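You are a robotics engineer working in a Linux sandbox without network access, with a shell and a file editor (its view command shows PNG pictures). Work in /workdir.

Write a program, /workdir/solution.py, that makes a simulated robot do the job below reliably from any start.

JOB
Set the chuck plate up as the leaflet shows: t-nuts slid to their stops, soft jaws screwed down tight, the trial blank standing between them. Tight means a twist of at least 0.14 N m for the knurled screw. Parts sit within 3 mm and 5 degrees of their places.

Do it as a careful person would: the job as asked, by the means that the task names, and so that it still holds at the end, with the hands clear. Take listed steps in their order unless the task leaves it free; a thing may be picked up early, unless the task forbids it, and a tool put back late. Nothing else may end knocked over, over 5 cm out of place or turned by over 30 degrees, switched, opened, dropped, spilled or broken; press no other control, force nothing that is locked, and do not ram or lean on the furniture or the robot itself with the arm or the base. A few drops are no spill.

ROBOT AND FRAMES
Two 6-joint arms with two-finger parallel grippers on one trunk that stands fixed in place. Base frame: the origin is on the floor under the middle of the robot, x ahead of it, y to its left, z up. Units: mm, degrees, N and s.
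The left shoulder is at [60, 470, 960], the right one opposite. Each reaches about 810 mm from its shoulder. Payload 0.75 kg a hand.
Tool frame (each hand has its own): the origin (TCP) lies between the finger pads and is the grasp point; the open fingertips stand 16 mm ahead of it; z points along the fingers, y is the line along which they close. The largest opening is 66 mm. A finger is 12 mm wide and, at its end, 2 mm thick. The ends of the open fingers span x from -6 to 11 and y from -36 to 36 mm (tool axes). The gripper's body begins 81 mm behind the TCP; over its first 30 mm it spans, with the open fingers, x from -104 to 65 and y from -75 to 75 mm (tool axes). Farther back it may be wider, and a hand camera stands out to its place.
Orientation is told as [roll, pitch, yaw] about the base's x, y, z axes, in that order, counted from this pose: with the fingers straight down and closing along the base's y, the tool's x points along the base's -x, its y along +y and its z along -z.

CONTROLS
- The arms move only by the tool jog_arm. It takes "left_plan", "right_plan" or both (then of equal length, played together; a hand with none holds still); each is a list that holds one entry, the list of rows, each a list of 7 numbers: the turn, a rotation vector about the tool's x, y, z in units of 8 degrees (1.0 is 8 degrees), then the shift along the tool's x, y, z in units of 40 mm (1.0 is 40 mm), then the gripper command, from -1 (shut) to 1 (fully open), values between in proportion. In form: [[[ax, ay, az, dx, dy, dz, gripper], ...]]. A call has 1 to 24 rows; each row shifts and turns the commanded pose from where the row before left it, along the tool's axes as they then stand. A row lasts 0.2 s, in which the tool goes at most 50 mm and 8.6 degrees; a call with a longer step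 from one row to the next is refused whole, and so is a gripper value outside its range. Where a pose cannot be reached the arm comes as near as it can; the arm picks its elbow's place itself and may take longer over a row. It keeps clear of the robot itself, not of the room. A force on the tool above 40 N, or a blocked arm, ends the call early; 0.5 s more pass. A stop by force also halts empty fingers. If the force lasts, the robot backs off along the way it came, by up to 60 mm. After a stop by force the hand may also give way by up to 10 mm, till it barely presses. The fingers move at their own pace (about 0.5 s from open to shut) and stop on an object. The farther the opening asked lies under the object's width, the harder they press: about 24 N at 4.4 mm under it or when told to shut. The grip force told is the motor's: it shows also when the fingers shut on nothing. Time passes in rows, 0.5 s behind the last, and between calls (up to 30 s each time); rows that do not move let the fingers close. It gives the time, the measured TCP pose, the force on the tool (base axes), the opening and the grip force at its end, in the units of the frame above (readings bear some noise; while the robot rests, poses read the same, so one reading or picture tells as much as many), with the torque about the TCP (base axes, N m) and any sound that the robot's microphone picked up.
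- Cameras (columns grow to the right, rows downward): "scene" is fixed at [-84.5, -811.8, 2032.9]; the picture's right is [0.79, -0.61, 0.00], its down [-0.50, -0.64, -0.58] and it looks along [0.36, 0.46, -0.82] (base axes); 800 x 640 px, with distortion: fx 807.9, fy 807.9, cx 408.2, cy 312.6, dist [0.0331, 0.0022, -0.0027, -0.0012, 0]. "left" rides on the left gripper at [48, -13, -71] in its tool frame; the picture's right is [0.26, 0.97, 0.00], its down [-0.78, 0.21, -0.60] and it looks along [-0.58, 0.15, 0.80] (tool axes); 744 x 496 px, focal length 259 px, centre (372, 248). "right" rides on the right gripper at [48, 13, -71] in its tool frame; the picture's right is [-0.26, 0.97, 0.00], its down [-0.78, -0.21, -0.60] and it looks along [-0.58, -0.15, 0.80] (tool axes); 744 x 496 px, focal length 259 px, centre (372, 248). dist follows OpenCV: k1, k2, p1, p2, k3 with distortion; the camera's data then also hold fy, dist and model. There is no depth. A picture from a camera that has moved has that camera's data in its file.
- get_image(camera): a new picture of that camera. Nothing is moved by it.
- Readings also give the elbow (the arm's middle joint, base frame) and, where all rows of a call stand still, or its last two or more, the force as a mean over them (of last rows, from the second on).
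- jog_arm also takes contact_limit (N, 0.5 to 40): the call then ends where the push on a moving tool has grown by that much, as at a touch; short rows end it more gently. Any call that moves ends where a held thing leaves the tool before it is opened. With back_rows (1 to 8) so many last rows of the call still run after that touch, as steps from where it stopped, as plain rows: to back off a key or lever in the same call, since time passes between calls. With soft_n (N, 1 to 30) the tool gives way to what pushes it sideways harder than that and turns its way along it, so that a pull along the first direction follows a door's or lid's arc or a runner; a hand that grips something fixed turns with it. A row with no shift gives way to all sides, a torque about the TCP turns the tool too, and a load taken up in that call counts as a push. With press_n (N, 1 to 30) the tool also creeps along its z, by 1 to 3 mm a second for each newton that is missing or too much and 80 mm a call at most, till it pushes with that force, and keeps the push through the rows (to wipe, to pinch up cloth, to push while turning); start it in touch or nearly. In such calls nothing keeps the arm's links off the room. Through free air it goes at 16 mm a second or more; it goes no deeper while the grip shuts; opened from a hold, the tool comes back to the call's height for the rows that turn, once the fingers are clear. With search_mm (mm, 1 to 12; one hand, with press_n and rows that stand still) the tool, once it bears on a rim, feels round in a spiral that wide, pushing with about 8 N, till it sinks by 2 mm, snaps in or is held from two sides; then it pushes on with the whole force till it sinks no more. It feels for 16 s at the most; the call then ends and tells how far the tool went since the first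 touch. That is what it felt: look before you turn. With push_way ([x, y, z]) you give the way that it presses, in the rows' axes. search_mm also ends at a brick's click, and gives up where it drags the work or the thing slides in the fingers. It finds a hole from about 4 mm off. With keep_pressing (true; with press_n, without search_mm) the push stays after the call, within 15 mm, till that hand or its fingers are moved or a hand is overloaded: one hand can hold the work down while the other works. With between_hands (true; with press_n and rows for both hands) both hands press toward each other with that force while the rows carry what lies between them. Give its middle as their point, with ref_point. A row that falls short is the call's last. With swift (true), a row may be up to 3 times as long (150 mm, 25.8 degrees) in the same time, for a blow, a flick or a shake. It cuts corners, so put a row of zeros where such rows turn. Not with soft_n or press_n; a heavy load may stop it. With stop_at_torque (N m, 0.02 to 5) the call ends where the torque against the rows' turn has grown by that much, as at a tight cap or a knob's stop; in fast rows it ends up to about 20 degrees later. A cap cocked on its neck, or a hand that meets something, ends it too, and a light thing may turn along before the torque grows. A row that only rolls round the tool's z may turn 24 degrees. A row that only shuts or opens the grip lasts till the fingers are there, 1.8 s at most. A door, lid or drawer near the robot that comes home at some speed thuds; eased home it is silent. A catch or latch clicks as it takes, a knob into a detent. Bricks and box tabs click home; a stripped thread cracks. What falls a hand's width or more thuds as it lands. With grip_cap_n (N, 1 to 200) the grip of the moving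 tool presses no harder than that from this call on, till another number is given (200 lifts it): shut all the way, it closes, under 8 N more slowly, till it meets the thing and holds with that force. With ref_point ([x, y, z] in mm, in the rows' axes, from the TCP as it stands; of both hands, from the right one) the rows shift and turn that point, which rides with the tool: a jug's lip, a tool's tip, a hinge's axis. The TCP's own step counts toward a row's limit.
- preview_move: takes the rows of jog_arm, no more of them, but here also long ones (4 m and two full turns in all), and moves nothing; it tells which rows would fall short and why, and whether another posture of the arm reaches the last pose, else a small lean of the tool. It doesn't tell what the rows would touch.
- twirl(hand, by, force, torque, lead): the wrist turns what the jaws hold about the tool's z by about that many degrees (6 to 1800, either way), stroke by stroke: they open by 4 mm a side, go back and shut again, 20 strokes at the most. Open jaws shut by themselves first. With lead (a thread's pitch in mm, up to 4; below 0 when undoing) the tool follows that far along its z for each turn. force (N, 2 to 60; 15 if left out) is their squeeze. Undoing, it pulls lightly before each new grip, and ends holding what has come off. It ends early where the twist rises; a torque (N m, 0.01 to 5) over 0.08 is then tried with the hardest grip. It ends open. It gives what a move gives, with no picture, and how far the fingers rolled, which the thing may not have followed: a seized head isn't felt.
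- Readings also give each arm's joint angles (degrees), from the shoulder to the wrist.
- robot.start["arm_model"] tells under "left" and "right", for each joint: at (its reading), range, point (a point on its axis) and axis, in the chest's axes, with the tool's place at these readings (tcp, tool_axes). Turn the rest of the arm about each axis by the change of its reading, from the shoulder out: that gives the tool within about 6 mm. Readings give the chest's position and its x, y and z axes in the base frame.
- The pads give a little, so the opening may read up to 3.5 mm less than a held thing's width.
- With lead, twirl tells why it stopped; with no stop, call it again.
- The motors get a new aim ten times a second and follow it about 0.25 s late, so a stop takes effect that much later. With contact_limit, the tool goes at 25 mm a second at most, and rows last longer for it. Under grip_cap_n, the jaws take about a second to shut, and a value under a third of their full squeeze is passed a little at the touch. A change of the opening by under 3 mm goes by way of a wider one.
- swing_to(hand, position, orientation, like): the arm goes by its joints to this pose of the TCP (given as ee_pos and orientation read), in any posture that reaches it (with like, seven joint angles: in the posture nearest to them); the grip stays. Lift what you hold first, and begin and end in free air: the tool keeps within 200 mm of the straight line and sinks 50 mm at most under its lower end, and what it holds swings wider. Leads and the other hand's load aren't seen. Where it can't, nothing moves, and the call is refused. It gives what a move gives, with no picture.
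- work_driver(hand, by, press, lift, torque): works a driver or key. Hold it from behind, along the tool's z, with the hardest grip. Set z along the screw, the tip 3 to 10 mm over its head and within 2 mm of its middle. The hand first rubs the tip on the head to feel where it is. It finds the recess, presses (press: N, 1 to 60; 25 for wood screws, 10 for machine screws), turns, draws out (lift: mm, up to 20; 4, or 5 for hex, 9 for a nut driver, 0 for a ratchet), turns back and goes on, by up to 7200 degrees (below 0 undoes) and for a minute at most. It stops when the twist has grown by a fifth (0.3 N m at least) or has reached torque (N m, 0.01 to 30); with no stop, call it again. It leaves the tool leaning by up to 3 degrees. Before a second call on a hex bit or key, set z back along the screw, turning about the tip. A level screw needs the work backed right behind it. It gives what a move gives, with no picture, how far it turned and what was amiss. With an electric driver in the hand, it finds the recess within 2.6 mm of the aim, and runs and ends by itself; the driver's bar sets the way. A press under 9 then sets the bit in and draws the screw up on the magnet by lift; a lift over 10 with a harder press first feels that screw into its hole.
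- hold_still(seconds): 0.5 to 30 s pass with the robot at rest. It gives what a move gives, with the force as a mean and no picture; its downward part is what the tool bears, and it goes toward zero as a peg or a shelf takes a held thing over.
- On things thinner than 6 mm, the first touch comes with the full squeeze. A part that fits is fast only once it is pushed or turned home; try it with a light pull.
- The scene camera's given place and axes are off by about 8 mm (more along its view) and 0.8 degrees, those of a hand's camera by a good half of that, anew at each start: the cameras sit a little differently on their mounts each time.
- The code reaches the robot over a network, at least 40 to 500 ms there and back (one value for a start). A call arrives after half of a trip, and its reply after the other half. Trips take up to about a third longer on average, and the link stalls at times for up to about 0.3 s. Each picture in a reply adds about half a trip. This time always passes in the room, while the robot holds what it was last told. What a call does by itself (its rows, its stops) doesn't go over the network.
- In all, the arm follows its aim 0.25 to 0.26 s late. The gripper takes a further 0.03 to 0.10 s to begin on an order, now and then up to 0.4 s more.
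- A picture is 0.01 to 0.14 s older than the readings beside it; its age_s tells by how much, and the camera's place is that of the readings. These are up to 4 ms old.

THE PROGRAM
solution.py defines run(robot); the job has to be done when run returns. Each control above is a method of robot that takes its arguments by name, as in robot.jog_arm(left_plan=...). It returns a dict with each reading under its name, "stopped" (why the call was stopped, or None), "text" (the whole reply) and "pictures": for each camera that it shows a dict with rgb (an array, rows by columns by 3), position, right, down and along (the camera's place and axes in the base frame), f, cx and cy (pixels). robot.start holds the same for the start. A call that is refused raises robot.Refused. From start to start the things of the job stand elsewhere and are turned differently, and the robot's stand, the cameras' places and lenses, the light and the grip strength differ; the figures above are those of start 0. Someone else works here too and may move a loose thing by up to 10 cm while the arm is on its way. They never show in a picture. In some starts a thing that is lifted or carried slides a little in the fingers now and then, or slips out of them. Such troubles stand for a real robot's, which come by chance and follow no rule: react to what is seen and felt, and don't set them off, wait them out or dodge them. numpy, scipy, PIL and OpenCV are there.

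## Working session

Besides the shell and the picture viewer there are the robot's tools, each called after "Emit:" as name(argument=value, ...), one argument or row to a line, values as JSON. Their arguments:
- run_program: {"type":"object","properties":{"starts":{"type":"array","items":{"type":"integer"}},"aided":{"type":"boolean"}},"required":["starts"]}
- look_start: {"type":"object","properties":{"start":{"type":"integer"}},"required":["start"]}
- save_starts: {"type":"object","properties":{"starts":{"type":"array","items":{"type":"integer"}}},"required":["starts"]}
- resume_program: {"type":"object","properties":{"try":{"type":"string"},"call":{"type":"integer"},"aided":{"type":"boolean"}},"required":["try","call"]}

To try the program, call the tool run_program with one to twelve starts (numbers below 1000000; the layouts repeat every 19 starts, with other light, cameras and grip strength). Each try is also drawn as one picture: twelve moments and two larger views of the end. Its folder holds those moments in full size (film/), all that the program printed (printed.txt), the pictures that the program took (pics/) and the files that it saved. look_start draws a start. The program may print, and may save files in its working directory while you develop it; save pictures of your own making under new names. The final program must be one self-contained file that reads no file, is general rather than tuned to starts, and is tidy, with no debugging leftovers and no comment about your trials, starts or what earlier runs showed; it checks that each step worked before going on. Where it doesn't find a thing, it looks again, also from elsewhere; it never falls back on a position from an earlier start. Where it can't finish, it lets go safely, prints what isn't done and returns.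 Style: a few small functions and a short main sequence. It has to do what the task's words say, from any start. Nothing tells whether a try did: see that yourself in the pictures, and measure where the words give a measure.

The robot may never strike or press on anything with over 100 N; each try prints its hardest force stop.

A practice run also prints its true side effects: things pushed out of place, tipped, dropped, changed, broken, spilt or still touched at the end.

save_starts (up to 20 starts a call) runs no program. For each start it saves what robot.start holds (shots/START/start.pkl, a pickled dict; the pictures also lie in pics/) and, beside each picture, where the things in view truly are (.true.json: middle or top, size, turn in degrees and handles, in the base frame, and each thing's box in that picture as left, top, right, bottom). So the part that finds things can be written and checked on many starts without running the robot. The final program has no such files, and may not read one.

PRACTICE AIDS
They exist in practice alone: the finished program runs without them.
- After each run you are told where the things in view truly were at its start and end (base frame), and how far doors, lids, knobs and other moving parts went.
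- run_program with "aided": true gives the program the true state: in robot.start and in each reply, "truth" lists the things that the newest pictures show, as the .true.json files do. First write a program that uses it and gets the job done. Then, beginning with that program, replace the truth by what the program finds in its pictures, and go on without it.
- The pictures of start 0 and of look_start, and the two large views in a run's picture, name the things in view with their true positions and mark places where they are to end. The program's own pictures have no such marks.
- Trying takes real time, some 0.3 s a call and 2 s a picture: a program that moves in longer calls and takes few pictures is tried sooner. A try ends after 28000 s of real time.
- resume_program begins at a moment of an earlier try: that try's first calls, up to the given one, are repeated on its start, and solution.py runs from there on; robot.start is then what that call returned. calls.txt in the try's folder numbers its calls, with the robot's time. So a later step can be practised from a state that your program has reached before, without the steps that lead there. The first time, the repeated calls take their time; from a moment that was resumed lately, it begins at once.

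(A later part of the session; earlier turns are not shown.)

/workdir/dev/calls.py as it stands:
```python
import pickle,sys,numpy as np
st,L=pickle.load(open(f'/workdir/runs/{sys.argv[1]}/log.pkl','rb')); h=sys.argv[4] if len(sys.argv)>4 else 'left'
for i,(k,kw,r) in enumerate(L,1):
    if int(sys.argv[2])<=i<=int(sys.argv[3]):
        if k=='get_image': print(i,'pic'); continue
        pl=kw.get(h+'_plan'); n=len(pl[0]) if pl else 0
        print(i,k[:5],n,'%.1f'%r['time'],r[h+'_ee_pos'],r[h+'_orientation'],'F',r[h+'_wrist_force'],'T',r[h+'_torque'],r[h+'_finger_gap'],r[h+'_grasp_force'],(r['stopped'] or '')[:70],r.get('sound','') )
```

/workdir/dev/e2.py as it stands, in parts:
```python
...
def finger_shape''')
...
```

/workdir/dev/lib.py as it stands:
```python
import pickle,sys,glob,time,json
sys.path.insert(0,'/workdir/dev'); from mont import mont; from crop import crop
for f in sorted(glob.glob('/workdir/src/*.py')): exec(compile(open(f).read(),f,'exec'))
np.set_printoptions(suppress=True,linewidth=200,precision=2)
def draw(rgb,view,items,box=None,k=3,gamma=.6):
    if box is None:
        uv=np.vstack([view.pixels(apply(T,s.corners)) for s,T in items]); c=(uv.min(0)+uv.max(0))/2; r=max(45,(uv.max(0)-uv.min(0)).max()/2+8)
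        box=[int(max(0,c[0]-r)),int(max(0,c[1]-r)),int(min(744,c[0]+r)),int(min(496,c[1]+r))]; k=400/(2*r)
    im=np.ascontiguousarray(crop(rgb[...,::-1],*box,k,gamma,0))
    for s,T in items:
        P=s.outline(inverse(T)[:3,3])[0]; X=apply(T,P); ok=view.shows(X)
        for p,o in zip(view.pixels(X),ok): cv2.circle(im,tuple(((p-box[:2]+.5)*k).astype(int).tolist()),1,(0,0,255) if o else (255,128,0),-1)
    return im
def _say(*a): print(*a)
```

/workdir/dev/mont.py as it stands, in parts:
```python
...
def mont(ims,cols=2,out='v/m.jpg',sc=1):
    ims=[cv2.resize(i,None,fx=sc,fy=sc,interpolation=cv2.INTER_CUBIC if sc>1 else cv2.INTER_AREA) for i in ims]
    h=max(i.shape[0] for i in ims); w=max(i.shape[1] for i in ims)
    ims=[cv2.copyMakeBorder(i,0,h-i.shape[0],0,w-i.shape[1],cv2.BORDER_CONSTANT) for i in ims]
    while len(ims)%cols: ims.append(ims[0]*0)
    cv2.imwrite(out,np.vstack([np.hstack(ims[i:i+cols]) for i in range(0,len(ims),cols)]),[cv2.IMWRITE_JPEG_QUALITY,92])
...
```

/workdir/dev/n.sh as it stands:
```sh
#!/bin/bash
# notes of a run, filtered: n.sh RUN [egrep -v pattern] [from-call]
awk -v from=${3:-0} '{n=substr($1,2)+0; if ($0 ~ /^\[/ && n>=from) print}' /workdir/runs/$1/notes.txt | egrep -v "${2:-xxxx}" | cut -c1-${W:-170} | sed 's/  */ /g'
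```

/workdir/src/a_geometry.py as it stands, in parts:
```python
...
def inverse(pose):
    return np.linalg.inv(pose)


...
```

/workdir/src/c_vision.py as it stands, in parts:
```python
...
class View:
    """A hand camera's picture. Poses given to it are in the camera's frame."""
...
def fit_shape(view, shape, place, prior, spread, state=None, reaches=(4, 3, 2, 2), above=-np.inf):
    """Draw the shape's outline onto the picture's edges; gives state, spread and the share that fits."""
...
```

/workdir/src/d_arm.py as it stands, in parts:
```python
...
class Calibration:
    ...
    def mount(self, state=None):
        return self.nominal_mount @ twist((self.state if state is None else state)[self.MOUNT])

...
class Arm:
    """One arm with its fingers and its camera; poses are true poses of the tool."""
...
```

Emit:
run_program(
  starts=[1,14,16,6,10,11],
  aided=true,
)

```text
start 1: the program ran to its end; ended at 1177 s after 841 calls; force stops 0; side effects: none; picture: runs/024_start1/film.png
truly, at the start (base frame, mm): bare chuck plate middle [536.0, 123.0, 761.0], turned 0.0 degrees; t-nut middle [380.0, 445.0, 754.0], turned -14.0 degrees; soft jaw middle [422.0, -101.0, 757.0], turned 172.0 degrees; t-nut middle [456.0, 441.0, 754.0], turned 13.0 degrees; soft jaw middle [560.0, -183.0, 757.0], turned 179.0 degrees; t-nut middle [461.0, 276.0, 754.0], turned 15.0 degrees; soft jaw middle [471.0, -220.0, 757.0], turned 19.0 degrees; trial blank middle [644.0, -141.0, 777.0], turned 104.0 degrees; knurled screw middle [553.0, 484.0, 765.0], turned -109.0 degrees; knurled screw middle [537.0, 436.0, 765.0], turned -109.0 degrees; knurled screw middle [521.0, 389.0, 765.0], turned -109.0 degrees; screw holder middle [537.0, 436.0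, 751.0], turned -109.0 degrees
truly, at the end (base frame, mm): bare chuck plate middle [480.0, 181.0, 761.0], turned -43.0 degrees; soft jaw middle [524.0, 139.0, 799.0], turned -43.0 degrees; soft jaw middle [422.0, 163.0, 799.0], turned -164.0 degrees; soft jaw middle [494.0, 240.0, 799.0], turned 77.0 degrees; trial blank middle [481.0, 180.0, 819.0], turned 107.0 degrees; knurled screw middle [528.0, 136.0, 807.0], turned -173.0 degrees; knurled screw middle [495.0, 245.0, 807.0], turned -162.0 degrees; knurled screw middle [417.0, 162.0, 807.0], turned -169.0 degrees; screw holder middle [537.0, 436.0, 751.0], turned -109.0 degrees; green sensor lead middle [483.0, 755.0, 743.0]

start 14: the program ran to its end; ended at 1155 s after 811 calls; force stops 0; side effects: none; picture: runs/024_start14/film.png
truly, at the start (base frame, mm): bare chuck plate middle [541.0, 147.0, 761.0], turned 113.0 degrees; t-nut middle [514.0, 361.0, 754.0], turned 5.0 degrees; soft jaw middle [446.0, -84.0, 757.0], turned 163.0 degrees; t-nut middle [446.0, 443.0, 754.0], turned -14.0 degrees; soft jaw middle [561.0, -218.0, 757.0], turned -173.0 degrees; t-nut middle [434.0, 345.0, 754.0], turned -5.0 degrees; soft jaw middle [405.0, -229.0, 757.0], turned 145.0 degrees; trial blank middle [667.0, -170.0, 777.0], turned -22.0 degrees; knurled screw middle [604.0, 444.0, 765.0], turned -89.0 degrees; knurled screw middle [606.0, 394.0, 765.0], turned -89.0 degrees; knurled screw middle [607.0, 344.0, 765.0], turned -89.0 degrees; screw holder middle [606.0, 394.0, 751.0], turned -89.0 degrees
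truly, at the end (base frame, mm): bare chuck plate middle [477.0, 197.0, 761.0], turned 72.0 degrees; soft jaw middle [518.0, 153.0, 799.0], turned -48.0 degrees; soft jaw middle [418.0, 184.0, 799.0], turned -168.0 degrees; soft jaw middle [496.0, 255.0, 799.0], turned 72.0 degrees; trial blank middle [477.0, 198.0, 819.0], turned -9.0 degrees; knurled screw middle [522.0, 149.0, 807.0], turned -144.0 degrees; knurled screw middle [413.0, 183.0, 807.0], turned -158.0 degrees; knurled screw middle [497.0, 260.0, 807.0], turned -119.0 degrees; screw holder middle [606.0, 394.0, 751.0], turned -89.0 degrees

start 16: the program ran to its end; ended at 2890 s after 994 calls; force stops 0; side effects: none; picture: runs/024_start16/film.png
truly, at the start (base frame, mm): bare chuck plate middle [441.0, 106.0, 761.0], turned -104.0 degrees; t-nut middle [403.0, 509.0, 754.0], turned 2.0 degrees; soft jaw middle [442.0, -87.0, 757.0], turned -18.0 degrees; t-nut middle [334.0, 438.0, 754.0], turned 26.0 degrees; soft jaw middle [303.0, -179.0, 757.0], turned -173.0 degrees; t-nut middle [342.0, 282.0, 754.0], turned 19.0 degrees; soft jaw middle [314.0, -276.0, 757.0], turned 157.0 degrees; trial blank middle [558.0, -138.0, 777.0], turned 104.0 degrees; knurled screw middle [426.0, 384.0, 765.0], turned -84.0 degrees; knurled screw middle [431.0, 334.0, 765.0], turned -84.0 degrees; knurled screw middle [436.0, 284.0, 765.0], turned -84.0 degrees; screw holder middle [431.0, 334.0, 751.0], turned -84.0 degrees
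truly, at the end (base frame, mm): bare chuck plate middle [441.0, 106.0, 761.0], turned -104.0 degrees; soft jaw middle [499.0, 122.0, 799.0], turned 16.0 degrees; soft jaw middle [398.0, 148.0, 799.0], turned 136.0 degrees; t-nut middle [425.0, 42.0, 780.0], turned -104.0 degrees; soft jaw middle [322.0, 42.0, 757.0], turned 147.0 degrees; trial blank middle [558.0, -138.0, 777.0], turned 104.0 degrees; knurled screw middle [426.0, 384.0, 765.0], turned -84.0 degrees; knurled screw middle [431.0, 334.0, 765.0], turned -84.0 degrees; knurled screw middle [436.0, 284.0, 765.0], turned -84.0 degrees; screw holder middle [431.0, 334.0, 751.0], turned -84.0 degrees
Gave up: no soft jaw could be taken up. Not done: soft jaw 3, screw 1, screw 2, screw 3, blank 1

start 6: the program ran to its end; ended at 17334 s after 5772 calls; force stops 1, the hardest at 47 N; side effects: none; picture: runs/024_start6/film.png
truly, at the start (base frame, mm): bare chuck plate middle [503.0, 58.0, 761.0], turned 37.0 degrees; t-nut middle [360.0, 427.0, 754.0], turned 145.0 degrees; soft jaw middle [377.0, -136.0, 757.0], turned -169.0 degrees; t-nut middle [439.0, 241.0, 754.0], turned 26.0 degrees; soft jaw middle [402.0, -232.0, 757.0], turned -179.0 degrees; t-nut middle [357.0, 268.0, 754.0], turned -10.0 degrees; soft jaw middle [512.0, -232.0, 757.0], turned 161.0 degrees; trial blank middle [494.0, -150.0, 777.0], turned -161.0 degrees; knurled screw middle [503.0, 412.0, 765.0], turned -120.0 degrees; knurled screw middle [478.0, 368.0, 765.0], turned -120.0 degrees; knurled screw middle [453.0, 325.0, 765.0], turned -120.0 degrees; screw holder middle [478.0, 368.0, 751.0], turned -120.0 degrees
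truly, at the end (base frame, mm): bare chuck plate middle [396.0, 104.0, 761.0], turned 98.0 degrees; soft jaw middle [377.0, -136.0, 757.0], turned -169.0 degrees; t-nut middle [344.0, 63.0, 780.0], turned -141.0 degrees; soft jaw middle [402.0, -232.0, 757.0], turned -179.0 degrees; t-nut middle [387.0, 168.0, 780.0], turned -82.0 degrees; soft jaw middle [512.0, -232.0, 757.0], turned 161.0 degrees; trial blank middle [494.0, -150.0, 777.0], turned -161.0 degrees; knurled screw middle [503.0, 412.0, 765.0], turned -120.0 degrees; knurled screw middle [478.0, 368.0, 765.0], turned -120.0 degrees; knurled screw middle [453.0, 325.0, 765.0], turned -120.0 degrees; screw holder middle [478.0, 368.0, 751.0], turned -120.0 degrees; green sensor lead middle [433.0, 705.0, 743.0]; green plug middle [571.0, 681.0, 746.0], turned -90.0 degrees
Gave up: the right arm: stopped in row 24 (right hand): the force on the tool passed its limit at 47 N (the readings are from after the stop) (hand on the robot's body); the commanded pose is now the measured one. Not done: t-nut 3, soft jaw 1, soft jaw 2, soft jaw 3, screw 1, screw 2, screw 3, blank 1

start 10: the program ran to its end; ended at 1780 s after 998 calls; force stops 0; side effects: none; picture: runs/024_start10/film.png
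truly, at the start (base frame, mm): bare chuck plate middle [510.0, 33.0, 761.0], turned -19.0 degrees; t-nut middle [457.0, 383.0, 754.0], turned 9.0 degrees; soft jaw middle [377.0, -149.0, 757.0], turned 166.0 degrees; t-nut middle [324.0, 366.0, 754.0], turned -36.0 degrees; soft jaw middle [352.0, -231.0, 757.0], turned -169.0 degrees; t-nut middle [460.0, 279.0, 754.0], turned -56.0 degrees; soft jaw middle [451.0, -326.0, 757.0], turned -162.0 degrees; trial blank middle [494.0, -150.0, 777.0], turned 98.0 degrees; knurled screw middle [551.0, 330.0, 765.0], turned -101.0 degrees; knurled screw middle [541.0, 281.0, 765.0], turned -101.0 degrees; knurled screw middle [532.0, 232.0, 765.0], turned -101.0 degrees; green sensor lead middle [433.0, 705.0, 743.0]; red plug middle [531.0, 776.0, 747.0], turned -90.0 degrees; green plug middle [571.0, 729.0, 746.0], turned -90.0 degrees; green plug middle [571.0, 681.0, 746.0], turned -90.0 degrees
truly, at the end (base frame, mm): bare chuck plate middle [414.0, 115.0, 761.0], turned -24.0 degrees; soft jaw middle [469.0, 90.0, 799.0], turned -24.0 degrees; soft jaw middle [365.0, 79.0, 799.0], turned -144.0 degrees; soft jaw middle [407.0, 175.0, 799.0], turned 96.0 degrees; trial blank middle [414.0, 114.0, 819.0], turned 119.0 degrees; knurled screw middle [474.0, 88.0, 807.0], turned -164.0 degrees; knurled screw middle [361.0, 76.0, 807.0], turned -165.0 degrees; knurled screw middle [407.0, 180.0, 807.0], turned -131.0 degrees; screw holder middle [541.0, 281.0, 751.0], turned -101.0 degrees; green sensor lead middle [433.0, 705.0, 743.0]; green plug middle [571.0, 681.0, 746.0], turned -90.0 degrees

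start 11: the program ran to its end; ended at 208 s after 196 calls; force stops 0; side effects: none; picture: runs/024_start11/film.png
truly, at the start (base frame, mm): bare chuck plate middle [455.0, 20.0, 761.0], turned 180.0 degrees; t-nut middle [346.0, 367.0, 754.0], turned -22.0 degrees; soft jaw middle [373.0, -185.0, 757.0], turned -143.0 degrees; t-nut middle [274.0, 269.0, 754.0], turned -2.0 degrees; soft jaw middle [346.0, -270.0, 757.0], turned 155.0 degrees; t-nut middle [349.0, 263.0, 754.0], turned -135.0 degrees; soft jaw middle [488.0, -369.0, 757.0], turned -153.0 degrees; trial blank middle [532.0, -213.0, 777.0], turned 59.0 degrees; knurled screw middle [450.0, 367.0, 765.0], turned -54.0 degrees; knurled screw middle [479.0, 327.0, 765.0], turned -54.0 degrees; knurled screw middle [509.0, 287.0, 765.0], turned -54.0 degrees; screw holder middle [479.0, 327.0, 751.0], turned -54.0 degrees
truly, at the end (base frame, mm): bare chuck plate middle [455.0, 20.0, 761.0], turned 180.0 degrees; t-nut middle [346.0, 367.0, 754.0], turned -22.0 degrees; soft jaw middle [373.0, -185.0, 757.0], turned -143.0 degrees; t-nut middle [274.0, 269.0, 754.0], turned -2.0 degrees; soft jaw middle [346.0, -270.0, 757.0], turned 155.0 degrees; t-nut middle [349.0, 263.0, 754.0], turned -135.0 degrees; soft jaw middle [488.0, -369.0, 757.0], turned -153.0 degrees; trial blank middle [532.0, -213.0, 777.0], turned 59.0 degrees; knurled screw middle [450.0, 367.0, 765.0], turned -54.0 degrees; knurled screw middle [479.0, 327.0, 765.0], turned -54.0 degrees; knurled screw middle [509.0, 287.0, 765.0], turned -54.0 degrees; screw holder middle [479.0, 327.0, 751.0], turned -54.0 degrees; green sensor lead middle [383.0, 655.0, 743.0]; green plug middle [521.0,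 631.0, 746.0], turned -90.0 degrees; green plug middle [521.0, 679.0, 746.0], turned -90.0 degrees; red plug middle [481.0, 726.0, 747.0], turned -90.0 degrees
Gave up: the left camera does not show its fingers. Not done: t-nut 1, t-nut 2, t-nut 3, soft jaw 1, soft jaw 2, soft jaw 3, screw 1, screw 2, screw 3, blank 1
```

```bash
cd /workdir/dev; ls -la --time-style=full-iso ../runs/024_*/notes.txt; echo; W=220 ./n.sh 024_start6 'track|hold|feed|pull ' | head -120
```

```text
-rw-r--r-- 1 agent agent  22063 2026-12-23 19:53:31.403166329 +0000 ../runs/024_start1/notes.txt
-rw-r--r-- 1 agent agent  25175 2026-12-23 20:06:07.662506441 +0000 ../runs/024_start10/notes.txt
-rw-r--r-- 1 agent agent    721 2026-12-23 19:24:38.262712320 +0000 ../runs/024_start11/notes.txt
-rw-r--r-- 1 agent agent  22158 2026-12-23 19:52:04.882306422 +0000 ../runs/024_start14/notes.txt
-rw-r--r-- 1 agent agent  37422 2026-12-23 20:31:59.852764076 +0000 ../runs/024_start16/notes.txt
-rw-r--r-- 1 agent agent 101614 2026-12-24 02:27:35.815432389 +0000 ../runs/024_start6/notes.txt

[50 87s] plate [492.68 54.47 766. ] 37
[50 87s] screw [494.34 408.56 744.5 ] 0
[50 87s] t-nut [351.3 424.72 740. ] 145
[50 87s] t-nut [347.14 264.66 740. ] 169
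[50 87s] t-nut [428.58 238.33 740. ] 26
[50 87s] screw [469.2 365.5 744.5] -0
[50 87s] screw [442.46 322.05 744.5 ] -0
[50 87s] screw [669.58 23.34 744.5 ] -0
[50 87s] soft jaw [ 363.67 -142.34 740. ] -169
[50 87s] blank [ 486.09 -153.56 740. ] 1
[50 87s] soft jaw [ 499.58 -234.07 740. ] 161
[50 87s] soft jaw [ 389.41 -236.87 740. ] -179
[50 87s] block [494.34 408.56 740. ] 0
[50 87s] block [469.2 365.5 740. ] 0
[50 87s] block [442.46 322.05 740. ] 0
[50 87s] block [669.58 23.34 740. ] 0
[50 87s] PLAN [(0, 17, array([387., 99.]))] []
[53 106s] plate [-0.07 -0.75 -0.2 ] tries 1 from [-80. -80. 30.] [493.07 53.83] 37.2 [([503.0, 58.0], 37.0)]
[60 116s] rail gap 14.0 [-0.52 0.77 -0.55 -0.13 -0.11 -0.1 ] lean 4.201025378400694
[98 176s] plate [-0.52 -1.22 -0.28] tries 1 from [-40. 0. 0.] [386.11 99.86] 98.3 [([396.0, 104.0], 98.0)]
[98 176s] PLAN [] []
[100 180s] found t-nut [348.39 264.11 740. ] 169.3 off 1.4 0.1
[102 182s] found t-nut [348.56 264.15 740. ] 169.3 off 0.2 -0.0
[106 187s] at grip [ 0.04 -0.3 -0.81 0.11 -0.33 -0.08]
[107 189s] gap 17.6 18
[111 195s] plate [ 0.21 -0.04 0.11] tries 1 from [ 0. -80. 24.] [386.12 100.08] 98.4 [([396.0, 104.0], 98.0)]
[116 202s] lined up [-0.55 0.24 -0.25]
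[128 220s] nudge 1.530499365003815 [-4.9 8.9 3.3]
[129 222s] nudge 0.027953266577347036 [-3.5 9.8 1.4]
[129 222s] FIT t-nut 0
[133 226s] INSPECT t-nut [ 0.15 -0.11 -0.45 0.09 -0.04 -0.22] 0.92
[136 231s] found t-nut [352.12 423.42 740. ] 144.8 off 1.5 0.0
[138 233s] found t-nut [352.03 423.39 740. ] 144.7 off 0.1 -0.2
[141 237s] at grip [ 0.29 -0.47 0.65 0.11 -0.01 -0.24]
[142 239s] gap 17.6 18
[157 276s] TROUBLE the left arm: stopped in row 16 (left hand): the held thing left the tool; the commanded pose is now the measured one
[157 276s] DROPPED t-nut [287.11 960.29 826.28]
[168 296s] found t-nut [429.77 236.59 740. ] 25.5 off 2.1 -0.3
[170 298s] found t-nut [429.59 236.73 740. ] 25.4 off 0.2 -0.1
[174 304s] at grip [-0.16 0.6 0.53 0.01 0.02 -0.07]
[175 305s] gap 17.6 18
[180 316s] plate [1.07 0.13 0.06] tries 1 from [40. 40. 36.] [385.84 101.12] 98.5 [([396.0, 104.0], 98.0)]
[187 324s] lined up [ 0.62 -0.77 0.95]
[198 341s] nudge 1.1535025922693816 [-4.3 -3.4 2.9]
[198 341s] FIT t-nut 1
[202 345s] INSPECT t-nut [-0.61 -0.12 -0.74 0.17 -0.02 0.65] 0.92
[221 372s] HUNT 0.77 [447.61 351.2 777.15] [ 0.09 0.83 -0.55]
[225 400s] EXAMINE t-nut [] []
[225 400s] HUNT 0.68 [486.08 421.04 784.44] [-0.25 0.08 -0.96]
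[229 415s] EXAMINE t-nut [] []
[229 415s] HUNT 0.69 [483.48 355.53 796.39] [ 0.22 0.93 -0.29]
[233 434s] EXAMINE t-nut [] []
[233 434s] HUNT 0.91 [375.51 185.65 779.77] [ 0.07 -0.06 1. ]
[238 450s] EXAMINE t-nut [] [([387.0, 168.0, 780.0], 0)]
[238 450s] HUNT 0.69 [436.2 302.87 776.99] [ 0.03 0.2 -0.98]
[242 460s] EXAMINE t-nut [] []
[242 460s] HUNT 0.69 [425.3 299.06 778.5 ] [-0.01 -0.19 -0.98]
[246 475s] EXAMINE t-nut [] []
[246 475s] HUNT 0.98 [371.9 186.61 779.01] [ 0.06 -0.03 1. ]
[250 489s] EXAMINE t-nut [] [([387.0, 168.0, 780.0], 0)]
[268 513s] HUNT 0.79 [ 507.05 -146.25 756.58] [-1. 0.01 0.01]
[272 534s] EXAMINE t-nut [] []
[272 534s] HUNT 0.70 [ 363.46 -242.05 800.18] [ 0.12 0.99 -0.04]
[277 545s] EXAMINE t-nut [] []
[277 545s] HUNT 0.71 [ 366.08 -241.98 800.29] [-1. -0.07 -0.03]
[281 560s] EXAMINE t-nut [] []
[281 560s] HUNT 0.70 [ 476.97 -237.28 791.77] [ 0.07 0.95 -0.3 ]
[285 569s] EXAMINE t-nut [] []
[285 569s] HUNT 0.78 [ 481.87 -236.26 795.34] [ 0.02 0.99 -0.17]
[289 583s] EXAMINE t-nut [] []
[289 583s] HUNT 0.73 [439.03 58.15 791.47] [ 0.09 0.92 -0.39]
[293 621s] EXAMINE t-nut [('0.56', array([445., 60., 791.]), array([-0.1, 0.9, -0.5]))] []
[293 621s] HUNT 0.71 [683.97 23.51 778. ] [ 0.03 0.98 -0.19]
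[297 632s] EXAMINE t-nut [] []
[297 632s] HUNT 0.79 [313.97 52.31 800.52] [-1. 0.07 0.06]
[301 647s] EXAMINE t-nut [] [([344.0, 63.0, 780.0], 0)]
[318 671s] HUNT 0.75 [428.62 313.74 775.14] [ 0.18 0.85 -0.49]
[322 696s] EXAMINE t-nut [] []
[322 696s] HUNT 0.71 [362.04 177.38 793.85] [-0.02 0.93 -0.37]
[327 708s] EXAMINE t-nut [] [([387.0, 168.0, 780.0], 0)]
[327 708s] HUNT 0.82 [370.88 188.98 781.21] [-0.04 0.04 1. ]
[331 724s] EXAMINE t-nut [] [([387.0, 168.0, 780.0], 0)]
[331 724s] HUNT 0.73 [810.91 273.26 757.24] [-1. -0.01 -0.02]
[335 749s] EXAMINE t-nut [] []
[335 749s] HUNT 0.70 [447.94 81.02 792.99] [ 0.04 0.97 -0.25]
[341 779s] EXAMINE t-nut [] []
[341 779s] HUNT 0.74 [455.23 78.54 777.55] [-0.01 0.96 -0.27]
[345 796s] EXAMINE t-nut [('0.61', array([449., 83., 776.]), array([ 0. , 1. , -0.1]))] []
[345 796s] HUNT 0.74 [422.95 289.59 778.06] [-0.01 -0.22 -0.97]
[349 806s] EXAMINE t-nut [] []
[349 806s] HUNT 0.72 [449.15 82.17 777.54] [ 0.07 0.97 -0.21]
[353 823s] EXAMINE t-nut [('0.63', array([449., 83., 776.]), array([-0. , 1. , -0.2]))] []
[353 823s] HUNT 0.71 [318.15 64.29 797.29] [-0.11 0.96 -0.27]
[357 833s] EXAMINE t-nut [('0.63', array([320., 51., 773.]), array([ 0.4, -0.1, 0.9]))] [([344.0, 63.0, 780.0], 0)]
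[374 857s] HUNT 0.84 [ 489.86 -222.65 790.87] [-0.03 0.94 -0.34]
[378 882s] EXAMINE t-nut [] []
[378 882s] HUNT 0.74 [ 484.39 -220.73 794.78] [-0.07 0.96 -0.27]
[382 895s] EXAMINE t-nut [] []
[382 895s] HUNT 0.73 [ 383.97 -223.88 792.98] [-0.06 -0.21 -0.98]
[386 904s] EXAMINE t-nut [] []
[386 904s] HUNT 0.75 [ 346.33 -141.19 798.19] [ 0.02 1. -0.08]
[390 920s] EXAMINE t-nut [] []
[390 920s] HUNT 0.72 [ 479.28 -222.94 794.51] [-0.12 0.99 -0.1 ]
[394 930s] EXAMINE t-nut [] []
[394 930s] HUNT 0.73 [ 343.04 -140.52 795.82] [-0.08 0.98 -0.16]
[398 945s] EXAMINE t-nut [] []
[398 945s] HUNT 0.73 [ 465.93 -221.45 799.87] [-0.98 -0.18 -0.01]
[402 955s] EXAMINE t-nut [] []
[419 978s] HUNT 0.68 [469.39 391.49 776.43] [ 0.25 0.85 -0.47]
[423 1002s] EXAMINE t-nut [] []
[423 1002s] HUNT 0.73 [468.24 390.58 779.39] [-0.09 0.87 -0.48]
[427 1015s] EXAMINE t-nut [] []
[427 1015s] HUNT 0.69 [444.31 71.67 795.97] [-0.01 0.96 -0.28]
[432 1047s] EXAMINE t-nut [] []
[432 1047s] HUNT 0.74 [350.05 84.62 803.24] [-0.25 0.01 -0.97]
[436 1062s] EXAMINE t-nut [] [([344.0, 63.0, 780.0], 0)]
[436 1062s] HUNT 0.70 [368.55 134.59 803.51] [-0.06 -0.01 -1. ]
[440 1072s] EXAMINE t-nut [] [([387.0, 168.0, 780.0], 0)]
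[440 1072s] HUNT 0.86 [453.12 73.15 773.32] [-0.56 0.07 0.82]
[444 1086s] EXAMINE t-nut [] []
```

```bash
cd /workdir/dev; W=220 ./n.sh 024_start16 'track|feed|pull ' 280 | head -70; echo; W=220 ./n.sh 024_start10 'track|feed|pull |hold|nudge|stroke' | egrep 'TROUBLE|DROP|HUNT|EXAM|spot|FIT'; echo; cat ../runs/024_start11/notes.txt
```

```text
[280 517s] at grip [ 0.21 -0.18 0.25 -0.02 -0.02 -0.02]
[281 518s] gap 34.6 35
[285 526s] hold soft jaw [-0.05 -0.03 0.05 -0.01 0.02 0.07] 0.71 [-0.07 -0.04 0.16 -0.05 0. 0.11] 0.71
[285 526s] plate [-0.76 0.53 -0.02] tries 1 from [ 0. -40. 29.] [428.99 103.32] 15.5 [([441.0, 106.0], -104.0)]
[287 529s] hold soft jaw [-0.02 -0.02 -0.02 -0.01 -0.01 0.02] 0.74 [-0.01 -0.03 -0.08 -0.01 -0.02 0.03] 0.74
[289 533s] lined up [-0.59 0.21 -1.25]
[294 541s] nudge 0.37260336190697196 [-5.8 5.7 -2.1]
[294 541s] FIT soft jaw 1
[298 546s] INSPECT soft jaw [ 0.02 -0.19 0.37 -0.14 0.04 -0.14] 0.90
[300 548s] INSPECT t-nut [-0.65 -0.34 0.02 0.13 0.39 -0.26] 0.96
[305 559s] found soft jaw [ 299.7 -276.36 740. ] 157.1 off 0.8 0.2
[307 562s] found soft jaw [ 299.44 -276.5 740. ] 157.0 off 0.3 -0.1
[313 571s] at grip [-0.35 -0.41 0.08 0.09 -0.03 -0.02]
[314 573s] gap 34.6 35
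[318 579s] hold soft jaw [-0.01 0.06 0.06 0.03 0.02 0.11] 0.64 [-0.03 0.05 0.15 0.11 0.03 0.17] 0.65
[318 579s] spot [287.68 -2.15 740. ] [0. 0. 1.] [0. 0. 1.] 0
[320 584s] down [-0.02 0.3 -0.23]
[328 600s] found soft jaw [286.58 -1.07 740. ] 156.6 off 1.5 -0.2
[330 603s] found soft jaw [286.48 -0.83 740. ] 156.7 off 0.3 0.1
[336 612s] at grip [-0.1 -1.05 -2.19 0.2 0.01 0.05]
[337 614s] gap 34.6 35
[339 617s] TROUBLE the left arm: the part left the fingers
[339 617s] DROPPED soft jaw [285.68 -2.92 780.53]
[340 618s] TROUBLE the left arm: stopped in row 1 (left hand): the held thing left the tool; the commanded pose is now the measured one
[346 626s] INSPECT t-nut [-0.73 -0.42 -0.15 0.14 0.49 -0.25] 0.97
[349 631s] HUNT 0.85 [314.61 37.92 755.63] [-0.01 0.04 -1. ]
[353 645s] EXAMINE soft jaw [('0.76', array([309., 41., 755.]), array([-0., 0., -1.])), ('0.70', array([310., 41., 756.]), array([-0., -1., -0.]))] [([322.0, 42.0, 757.0], 90)]
[355 652s] HUNT 0.85 [308.52 40.19 756.04] [0. 1. 0.]
[359 667s] EXAMINE soft jaw [('0.75', array([309., 41., 756.]), array([-0., 0., -1.])), ('0.72', array([310., 41., 756.]), array([-0., -1., -0.]))] [([322.0, 42.0, 757.0], 90)]
[361 674s] HUNT 0.85 [308.73 40.21 756.1 ] [ 0. 1. -0.]
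[365 689s] EXAMINE soft jaw [('0.79', array([309., 41., 755.]), array([-0., 0., -1.])), ('0.70', array([309., 41., 756.]), array([-0., -1., -0.]))] [([322.0, 42.0, 757.0], 90)]
[367 696s] HUNT 0.85 [308.38 40.08 755.96] [ 0. 1. -0.01]
[371 711s] EXAMINE soft jaw [('0.75', array([309., 41., 755.]), array([-0., 0., -1.])), ('0.69', array([309., 40., 756.]), array([-0., 1., -0.]))] [([322.0, 42.0, 757.0], 90)]
[373 718s] HUNT 0.83 [308.81 40.07 755.66] [-0. -0.02 -1. ]
[377 731s] EXAMINE soft jaw [('0.78', array([309., 41., 756.]), array([-0., 0., -1.])), ('0.70', array([309., 41., 756.]), array([-0., 1., 0.]))] [([322.0, 42.0, 757.0], 90)]
[379 738s] HUNT 0.85 [308.62 40.15 756. ] [ 0. 1. -0.]
[383 754s] EXAMINE soft jaw [('0.76', array([309., 41., 756.]), array([-0., 0., -1.])), ('0.71', array([309., 41., 756.]), array([-0., 1., 0.]))] [([322.0, 42.0, 757.0], 90)]
[385 761s] HUNT 0.85 [308.53 40.08 756.1 ] [ 0. 1. -0.]
[389 776s] EXAMINE soft jaw [('0.77', array([309., 41., 756.]), array([-0., 0., -1.])), ('0.71', array([309., 41., 756.]), array([-0., -1., -0.]))] [([322.0, 42.0, 757.0], 90)]
[391 783s] HUNT 0.85 [308.7 39.97 756.05] [ 0.01 1. -0. ]
[395 799s] EXAMINE soft jaw [('0.79', array([309., 41., 756.]), array([-0., 0., -1.])), ('0.72', array([310., 41., 757.]), array([-0., -1., -0.]))] [([322.0, 42.0, 757.0], 90)]
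[397 806s] HUNT 0.86 [308.37 40.03 756.04] [ 0. 1. -0.01]
[401 821s] EXAMINE soft jaw [('0.79', array([309., 41., 755.]), array([-0., 0., -1.])), ('0.70', array([309., 41., 756.]), array([-0., 1., 0.]))] [([322.0, 42.0, 757.0], 90)]
[403 828s] HUNT 0.86 [308.62 40.05 755.97] [ 0.01 1. -0. ]
[407 844s] EXAMINE soft jaw [('0.76', array([309., 41., 756.]), array([-0., 0., -1.])), ('0.72', array([310., 41., 757.]), array([-0., -1., -0.]))] [([322.0, 42.0, 757.0], 90)]
[407 844s] TROUBLE no soft jaw could be taken up
[411 854s] INSPECT t-nut [-0.75 -0.52 -0.1 0.05 -0.07 -0.17] 0.95
[413 857s] HUNT 0.84 [308.77 40.16 756.03] [0.01 1. 0. ]
[417 874s] EXAMINE soft jaw [('0.77', array([309., 41., 755.]), array([-0., 0., -1.])), ('0.70', array([309., 41., 756.]), array([-0., 1., 0.]))] [([322.0, 42.0, 757.0], 90)]
[419 881s] HUNT 0.85 [308.54 39.91 756.16] [ 0. 1. -0.]
[423 897s] EXAMINE soft jaw [('0.77', array([309., 41., 755.]), array([-0., 0., -1.])), ('0.69', array([309., 41., 756.]), array([-0., 1., -0.]))] [([322.0, 42.0, 757.0], 90)]
[425 904s] HUNT 0.86 [308.48 40.19 756.01] [ 0. 1. -0.]
[429 918s] EXAMINE soft jaw [('0.77', array([309., 41., 756.]), array([-0., 0., -1.])), ('0.70', array([309., 41., 756.]), array([-0., 1., 0.]))] [([322.0, 42.0, 757.0], 90)]
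[431 925s] HUNT 0.85 [308.67 39.89 755.93] [ 0.01 1. -0.01]
[435 941s] EXAMINE soft jaw [('0.77', array([309., 41., 756.]), array([-0., 0., -1.])), ('0.70', array([309., 41., 756.]), array([-0., 1., 0.]))] [([322.0, 42.0, 757.0], 90)]
[437 948s] HUNT 0.86 [308.65 40.06 755.94] [ 0.01 1. -0. ]
[441 964s] EXAMINE soft jaw [('0.79', array([309., 41., 755.]), array([-0., 0., -1.])), ('0.69', array([309., 41., 756.]), array([-0., 1., 0.]))] [([322.0, 42.0, 757.0], 90)]
[443 971s] HUNT 0.85 [308.5 39.7 755.92] [ 0. 1. -0.01]
[447 987s] EXAMINE soft jaw [('0.79', array([309., 41., 755.]), array([-0., 0., -1.])), ('0.70', array([309., 41., 756.]), array([-0., 1., 0.]))] [([322.0, 42.0, 757.0], 90)]
[449 994s] HUNT 0.85 [308.5 40.11 755.92] [ 0. 1. -0.01]
[453 1009s] EXAMINE soft jaw [('0.78', array([309., 41., 756.]), array([-0., 0., -1.])), ('0.71', array([309., 41., 756.]), array([-0., -1., -0.]))] [([322.0, 42.0, 757.0], 90)]
[455 1015s] HUNT 0.85 [308.55 39.94 755.96] [ 0. 1. -0.01]
[459 1028s] EXAMINE soft jaw [('0.79', array([309., 41., 755.]), array([-0., 0., -1.])), ('0.70', array([309., 41., 756.]), array([-0., 1., 0.]))] [([322.0, 42.0, 757.0], 90)]
[461 1034s] HUNT 0.85 [308.54 39.97 755.95] [ 0. 1. -0.01]
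[465 1049s] EXAMINE soft jaw [('0.76', array([309., 41., 756.]), array([-0., 0., -1.])), ('0.71', array([309., 41., 756.]), array([-0., -1., -0.]))] [([322.0, 42.0, 757.0], 90)]
[467 1055s] HUNT 0.85 [308.51 39.94 755.9 ] [ 0. 1. -0.01]
[471 1068s] EXAMINE soft jaw [('0.79', array([309., 41., 756.]), array([-0., 0., -1.])), ('0.71', array([309., 41., 756.]), array([-0., -1., -0.]))] [([322.0, 42.0, 757.0], 90)]
[471 1068s] TROUBLE no soft jaw could be taken up
[475 1078s] INSPECT t-nut [-0.87 -0.83 0.26 0.1 0.16 -0.17] 0.92
[477 1081s] HUNT 0.85 [308.52 40.06 756.06] [ 0. 1. -0.]

[153 280s] FIT t-nut 0
[191 336s] FIT t-nut 1
[233 405s] FIT t-nut 2
[255 439s] spot [360.15 -61.3 740. ] [0. 0. 1.] [0. 0. 1.] 0
[294 507s] FIT soft jaw 0
[316 543s] spot [347.38 -52.86 740. ] [0. 0. 1.] [0. 0. 1.] 0
[334 581s] HUNT 0.75 [ 472.11 -135.65 798.02] [-0.95 -0.14 -0.28]
[338 596s] EXAMINE soft jaw [] []
[338 596s] HUNT 0.74 [347.63 77.87 801.53] [ 0.08 -0.99 0.09]
[342 606s] EXAMINE soft jaw [] []
[362 647s] spot [359.31 -63.75 740. ] [0. 0. 1.] [0. 0. 1.] 0
[398 707s] FIT soft jaw 1
[422 740s] HUNT 0.78 [529.03 325.54 782.05] [-0.02 0.43 -0.9 ]
[426 780s] EXAMINE soft jaw [] []
[426 780s] HUNT 0.84 [835.99 228.66 774.15] [-1. 0. 0.07]
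[430 802s] EXAMINE soft jaw [] []
[430 802s] HUNT 0.78 [712.39 129.13 757.04] [-0. -1. 0.09]
[437 817s] EXAMINE soft jaw [] []
[437 817s] HUNT 0.80 [519.71 235.68 777.91] [-0.09 -0.26 -0.96]
[442 833s] EXAMINE soft jaw [] []
[442 833s] HUNT 0.68 [522.81 268.59 784.11] [0.03 0.96 0.27]
[446 844s] EXAMINE soft jaw [] []
[446 844s] HUNT 0.75 [385.81 167.79 831.05] [ 0.04 -0.14 -0.99]
[451 866s] EXAMINE soft jaw [] [([408.0, 175.0, 799.0], 0)]
[482 928s] spot [348.45 -55.08 740. ] [0. 0. 1.] [0. 0. 1.] 0
[527 1006s] FIT soft jaw 2
[556 1054s] FIT screw 0
[692 1274s] FIT screw 1
[816 1479s] FIT screw 2
[958 1711s] spot [340. -40. 740.] [0. 0. 1.] [0. 0. 1.] 0
[993 1771s] FIT blank 0

[19 21s] TROUBLE the left camera does not show its fingers
[35 38s] TROUBLE the left camera does not show its fingers
[51 55s] TROUBLE the left camera does not show its fingers
[67 72s] TROUBLE the left camera does not show its fingers
[83 88s] TROUBLE the left camera does not show its fingers
[99 105s] TROUBLE the left camera does not show its fingers
[115 121s] TROUBLE the left camera does not show its fingers
[131 138s] TROUBLE the left camera does not show its fingers
[147 154s] TROUBLE the left camera does not show its fingers
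[163 171s] TROUBLE the left camera does not show its fingers
[179 188s] TROUBLE the left camera does not show its fingers
[195 205s] TROUBLE the left camera does not show its fingers
```

```bash
cd /workdir/dev; python3 calls.py 024_start6 142 160 left | cut -c1-200; W=220 ./n.sh 024_start6 'track|feed|pull ' 140 | head -12; echo ----; W=200 ./n.sh 024_start10 'track|feed|pull |nudge' 300 | head -60
```

```text
142 jog_a 2 238.7 [362.6, 421.9, 772.7] [1.7, -2.2, -35.9] F [1.2, 0.2, 9.1] T [0.06, 0.23, 0.02] 17.6 32.9  
143 pic
144 jog_a 3 241.0 [362.9, 421.8, 786.5] [1.8, -2.4, -36.1] F [-0.9, -0.7, -3.3] T [-0.03, -0.08, -0.05] 17.6 33.2  
145 jog_a 24 244.7 [220.0, 304.5, 785.7] [1.1, -2.7, -63.5] F [-1.0, 1.9, -2.1] T [-0.05, -0.07, 0.0] 17.6 32.9  
146 jog_a 14 248.2 [372.4, 346.6, 843.7] [3.1, -0.2, -108.3] F [0.4, -0.4, -3.4] T [-0.06, -0.06, 0.01] 17.6 32.9  
147 pic
148 jog_a 23 254.5 [382.6, 404.1, 859.4] [1.4, 0.2, -108.4] F [-0.3, 0.0, -3.2] T [-0.02, -0.09, -0.02] 17.6 32.8  
149 pic
150 jog_a 24 260.9 [309.4, 374.7, 808.6] [2.4, -0.5, -106.8] F [-1.4, 0.8, -0.4] T [0.0, 0.0, 0.05] 17.6 33.0  
151 jog_a 3 262.2 [317.7, 357.5, 842.7] [3.0, -0.5, -108.5] F [0.1, 0.2, -2.6] T [-0.04, -0.08, 0.01] 17.6 32.8  
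152 pic
153 jog_a 24 264.9 [235.8, 503.3, 827.5] [2.4, -1.0, -87.6] F [2.6, 0.3, -2.6] T [0.01, 0.05, 0.01] 17.6 32.8  
154 jog_a 24 270.4 [474.8, 505.7, 906.2] [2.2, 1.4, -107.8] F [0.2, -0.6, -3.9] T [0.04, -0.09, 0.01] 17.6 33.0  
155 jog_a 1 271.3 [473.5, 507.5, 911.5] [2.1, 1.4, -107.8] F [1.7, -0.2, -2.7] T [-0.02, -0.06, -0.04] 17.6 33.1  
156 pic
157 jog_a 24 276.3 [285.2, 968.4, 863.0] [1.7, 1.5, -75.5] F [1.3, 2.6, -1.0] T [0.0, -0.01, -0.01] 0.0 26.1 stopped in row 16 (left hand): the held thing left the tool; the comma 
158 jog_a 2 277.8 [284.6, 968.9, 866.0] [1.7, 1.9, -75.5] F [0.1, 0.5, -1.8] T [0.06, -0.03, 0.01] 65.7 0.1  
159 swing 0 278.8 [284.0, 968.2, 862.4] [1.4, 1.6, -75.5] F [-0.1, 0.6, 0.4] T [-0.01, 0.03, -0.01] 65.7 0.0  
160 jog_a 22 283.9 [274.6, 944.6, 896.5] [1.7, -2.4, 65.3] F [2.0, 4.4, 0.3] T [0.01, 0.02, 0.01] 65.7 0.0  
[141 237s] at grip [ 0.29 -0.47 0.65 0.11 -0.01 -0.24]
[142 239s] gap 17.6 18
[147 248s] hold t-nut [-0.08 -0.08 -0.11 0.05 -0.03 -0.07] 0.86 [ 0.05 -0.12 -0.39 0.05 -0.1 -0.13] 0.86
[149 254s] hold t-nut [ 0.02 0.01 -0.03 0.03 0. -0.01] 0.88 [ 0.14 -0.02 -0.24 0.01 -0.1 -0.07] 0.86
[152 262s] hold t-nut [ 0.62 -0.1 0.46 0.04 0.07 0.02] 0.69 [ 0.07 -0. 2.47 0.14 0.25 -0.03] 0.90
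[156 271s] hold t-nut [-0.01 0.01 -0.05 -0. 0.03 -0.03] 0.88 [ 0.04 0.01 -0.19 -0.01 0.03 -0.07] 0.89
[157 276s] TROUBLE the left arm: stopped in row 16 (left hand): the held thing left the tool; the commanded pose is now the measured one
[157 276s] DROPPED t-nut [287.11 960.29 826.28]
[168 296s] found t-nut [429.77 236.59 740. ] 25.5 off 2.1 -0.3
[170 298s] found t-nut [429.59 236.73 740. ] 25.4 off 0.2 -0.1
[174 304s] at grip [-0.16 0.6 0.53 0.01 0.02 -0.07]
[175 305s] gap 17.6 18
----
[300 518s] INSPECT t-nut [ 0.76 -0.3 0.58 0.06 -0.38 -0.01] 0.95
[305 528s] found soft jaw [ 345.09 -236.7 740. ] -169.6 off 1.3 -0.1
[307 530s] found soft jaw [ 345.05 -236.8 740. ] -169.6 off 0.1 -0.0
[311 536s] at grip [ 0.19 -0.13 0.91 0.04 -0.26 0.09]
[312 538s] gap 34.8 35
[316 543s] hold soft jaw [-0.02 -0.07 -0.02 0.02 -0.05 0.03] 0.73 [-0.02 -0.09 -0.01 0.06 -0.07 0.06] 0.73
[316 543s] spot [347.38 -52.86 740. ] [0. 0. 1.] [0. 0. 1.] 0
[318 547s] down [ 0.3 -0.14 -0.05]
[326 563s] found soft jaw [346.54 -53.09 740. ] -169.0 off 0.9 0.5
[334 581s] HUNT 0.75 [ 472.11 -135.65 798.02] [-0.95 -0.14 -0.28]
[338 596s] EXAMINE soft jaw [] []
[338 596s] HUNT 0.74 [347.63 77.87 801.53] [ 0.08 -0.99 0.09]
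[342 606s] EXAMINE soft jaw [] []
[348 627s] found soft jaw [ 444.02 -333.47 740. ] -163.1 off 2.2 -0.0
[350 629s] found soft jaw [ 443.88 -333.09 740. ] -163.1 off 0.4 0.0
[357 640s] at grip [-2.03 0.92 -0.52 -0. -0.19 -0.07]
[358 641s] gap 34.8 35
[362 647s] hold soft jaw [-0.21 -0.16 0.11 -0. -0.56 -0.21] 0.25 [-1.03 -0.07 3.48 0.06 -0. 0.1 ] 0.66
[362 647s] spot [359.31 -63.75 740. ] [0. 0. 1.] [0. 0. 1.] 0
[364 651s] down [-0.98 0.47 -2.33]
[371 665s] found soft jaw [356.04 -63.38 740. ] 177.5 off 3.3 0.5
[373 668s] found soft jaw [355.74 -63.04 740. ] 177.5 off 0.5 -0.0
[382 680s] at grip [-3.73 -6.73 -6.97 1.19 -0.61 -0.13]
[383 682s] gap 34.8 35
[388 691s] hold soft jaw [-0.01 -0.01 -0.03 -0.04 -0.09 -0.01] 0.73 [ 0.01 -0.03 -0.26 -0.05 -0.17 0.01] 0.74
[388 691s] plate [1.07 1.09 0.05] tries 1 from [ 0. -40. 29.] [413.78 109.68] -24.1 [([414.0, 115.0], -24.0)]
[390 695s] hold soft jaw [ 0.01 0. -0.1 -0.04 0.06 0.03] 0.71 [ 0.04 -0.03 -0.38 -0.05 -0. 0.04] 0.71
[394 700s] lined up [-1.32 1.74 -2.56]
[398 707s] FIT soft jaw 1
[402 711s] INSPECT soft jaw [ 0.07 -0.58 -0.12 0.08 -0.09 -0.44] 0.86
[404 715s] INSPECT t-nut [ 0.23 -0.63 0.2 -0.2 -0.36 -0.28] 0.91
[422 740s] HUNT 0.78 [529.03 325.54 782.05] [-0.02 0.43 -0.9 ]
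[426 780s] EXAMINE soft jaw [] []
[426 780s] HUNT 0.84 [835.99 228.66 774.15] [-1. 0. 0.07]
[430 802s] EXAMINE soft jaw [] []
[430 802s] HUNT 0.78 [712.39 129.13 757.04] [-0. -1. 0.09]
[437 817s] EXAMINE soft jaw [] []
[437 817s] HUNT 0.80 [519.71 235.68 777.91] [-0.09 -0.26 -0.96]
[442 833s] EXAMINE soft jaw [] []
[442 833s] HUNT 0.68 [522.81 268.59 784.11] [0.03 0.96 0.27]
[446 844s] EXAMINE soft jaw [] []
[446 844s] HUNT 0.75 [385.81 167.79 831.05] [ 0.04 -0.14 -0.99]
[451 866s] EXAMINE soft jaw [] [([408.0, 175.0, 799.0], 0)]
[471 913s] found soft jaw [ 308.18 -135.13 740. ] -139.1 off 0.3 -0.1
[473 915s] found soft jaw [ 308.23 -135.05 740. ] -139.1 off 0.1 -0.0
[477 922s] at grip [-0.35 -0.32 0.85 -0.14 -0.17 0.03]
[478 923s] gap 34.8 35
[482 928s] hold soft jaw [-0.02 -0.25 0.08 -0.02 -0.02 -0.12] 0.30 [-0.28 0.01 4.72 0.09 2.58 0.01] 0.66
[482 928s] spot [348.45 -55.08 740. ] [0. 0. 1.] [0. 0. 1.] 0
[484 932s] down [-1.51 0.63 -0.12]
[492 950s] found soft jaw [345.98 -55.21 740. ] -138.5 off 2.5 0.7
[494 952s] found soft jaw [345.8 -55.19 740. ] -138.5 off 0.2 -0.0
[503 966s] at grip [-0.12 -2.47 3.28 0.69 0.14 0.04]
[504 967s] gap 34.8 35
[509 975s] hold soft jaw [-0.07 -0.14 0.14 0.02 0.08 0.09] 0.52 [ 0.38 -0.66 -0.34 -0.09 0.46 -0.38] 0.64
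[509 975s] plate [-1.12 -1.05 0.04] tries 1 from [ 0. 40. 29.] [412.33 109.18] -24.1 [([414.0, 115.0], -24.0)]
[511 978s] hold soft jaw [ 0.02 0.01 0.03 0. 0.03 -0.1 ] 0.62 [ 0.1 0.06 -0.12 0.04 0.15 -0.19] 0.61
[515 984s] lined up [ 0.06 -1.1 0.11]
[527 1006s] FIT soft jaw 2
[531 1010s] INSPECT soft jaw [-0.41 0.35 -1.12 -0.18 0.03 0.49] 0.81
```

```bash
cd /workdir/dev; cat show.py; python3 show.py 024_start11 '(3,5,7,9)' 0.8 2; sed -n 1,12p ../runs/024_start11/calls.txt | cut -c1-120
```

```text
import pickle,sys,cv2,numpy as np
sys.path.insert(0,'/workdir/dev'); from mont import mont
st,L=pickle.load(open(f'/workdir/runs/{sys.argv[1]}/log.pkl','rb'))
sel=eval(sys.argv[2]); sc=float(sys.argv[3]); cols=int(sys.argv[4]); box=eval(sys.argv[5]) if len(sys.argv)>5 else (0,0,744,496); ims=[]
for i,(k,kw,rep) in enumerate(L,1):
    if i in sel and rep.get('pictures'):
        p=list(rep['pictures'].values())[0]; im=cv2.imdecode(np.frombuffer(p['rgb'],np.uint8),1)[box[1]:box[3],box[0]:box[2],::-1]; im=(255*(im/255.)**.7).astype(np.uint8).copy()
        im=cv2.resize(im,None,fx=sc,fy=sc,interpolation=cv2.INTER_CUBIC if sc>1 else cv2.INTER_AREA); cv2.putText(im,str(i),(4,18),0,.6,(0,255,255),2); ims.append(im)
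mont(ims,cols,'/workdir/v/m.jpg')
1 0.8 s swing_to
2 3.4 s jog_arm
3 4.4 s swing_to
4 7.2 s jog_arm
5 7.3 s get_image
6 9.1 s jog_arm
7 9.2 s get_image
8 10.9 s jog_arm
9 11.0 s get_image
10 12.8 s jog_arm
11 12.9 s get_image
12 15.7 s jog_arm
```

```bash
cd /workdir/dev; cat > t6.py <<'E'
from lib import *
st,L=pickle.load(open('/workdir/runs/024_start11/log.pkl','rb'))
class R: start=st
def pic(rep):
    p=dict(list(rep['pictures'].values())[0]); p['rgb']=cv2.imdecode(np.frombuffer(p['rgb'],np.uint8),1); return p
ims=[]
for i in (5,7,9,11,13,15):
    a=Arm(R,'left'); p=pic(L[i-1][2]); v=View(p); m=a.model
    state, spread, score = fit_shape(v, finger_shape(66), lambda x: inverse(m.mount(x)), m.state, m.spread, reaches=(28, 20, 12, 8, 4, 2, 2), above=-28)
    print(i,score,state[15:21])
    ims.append(draw(p['rgb'],v,[(finger_shape(66),inverse(m.mount(state)))],box=[0,0,744,496],k=1))
mont(ims[:4],2,'/workdir/v/m.jpg')
E
python3 t6.py
```

```text
5 0.7065816288899383 [ 2.57  4.41  8.55 -0.12 -0.3   0.23]
7 0.7195896809263975 [ 2.24  4.68  8.2  -0.17 -0.16  0.  ]
9 0.7097982608326378 [ 2.38  4.5   8.34 -0.18 -0.21  0.16]
11 0.7212898726428738 [ 2.24  4.62  8.22 -0.17 -0.15  0.06]
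13 0.6970050624857274 [ 2.45  4.57  8.35 -0.13 -0.24  0.14]
15 0.6883943157487645 [ 2.42  4.55  8.35 -0.13 -0.21  0.16]
```

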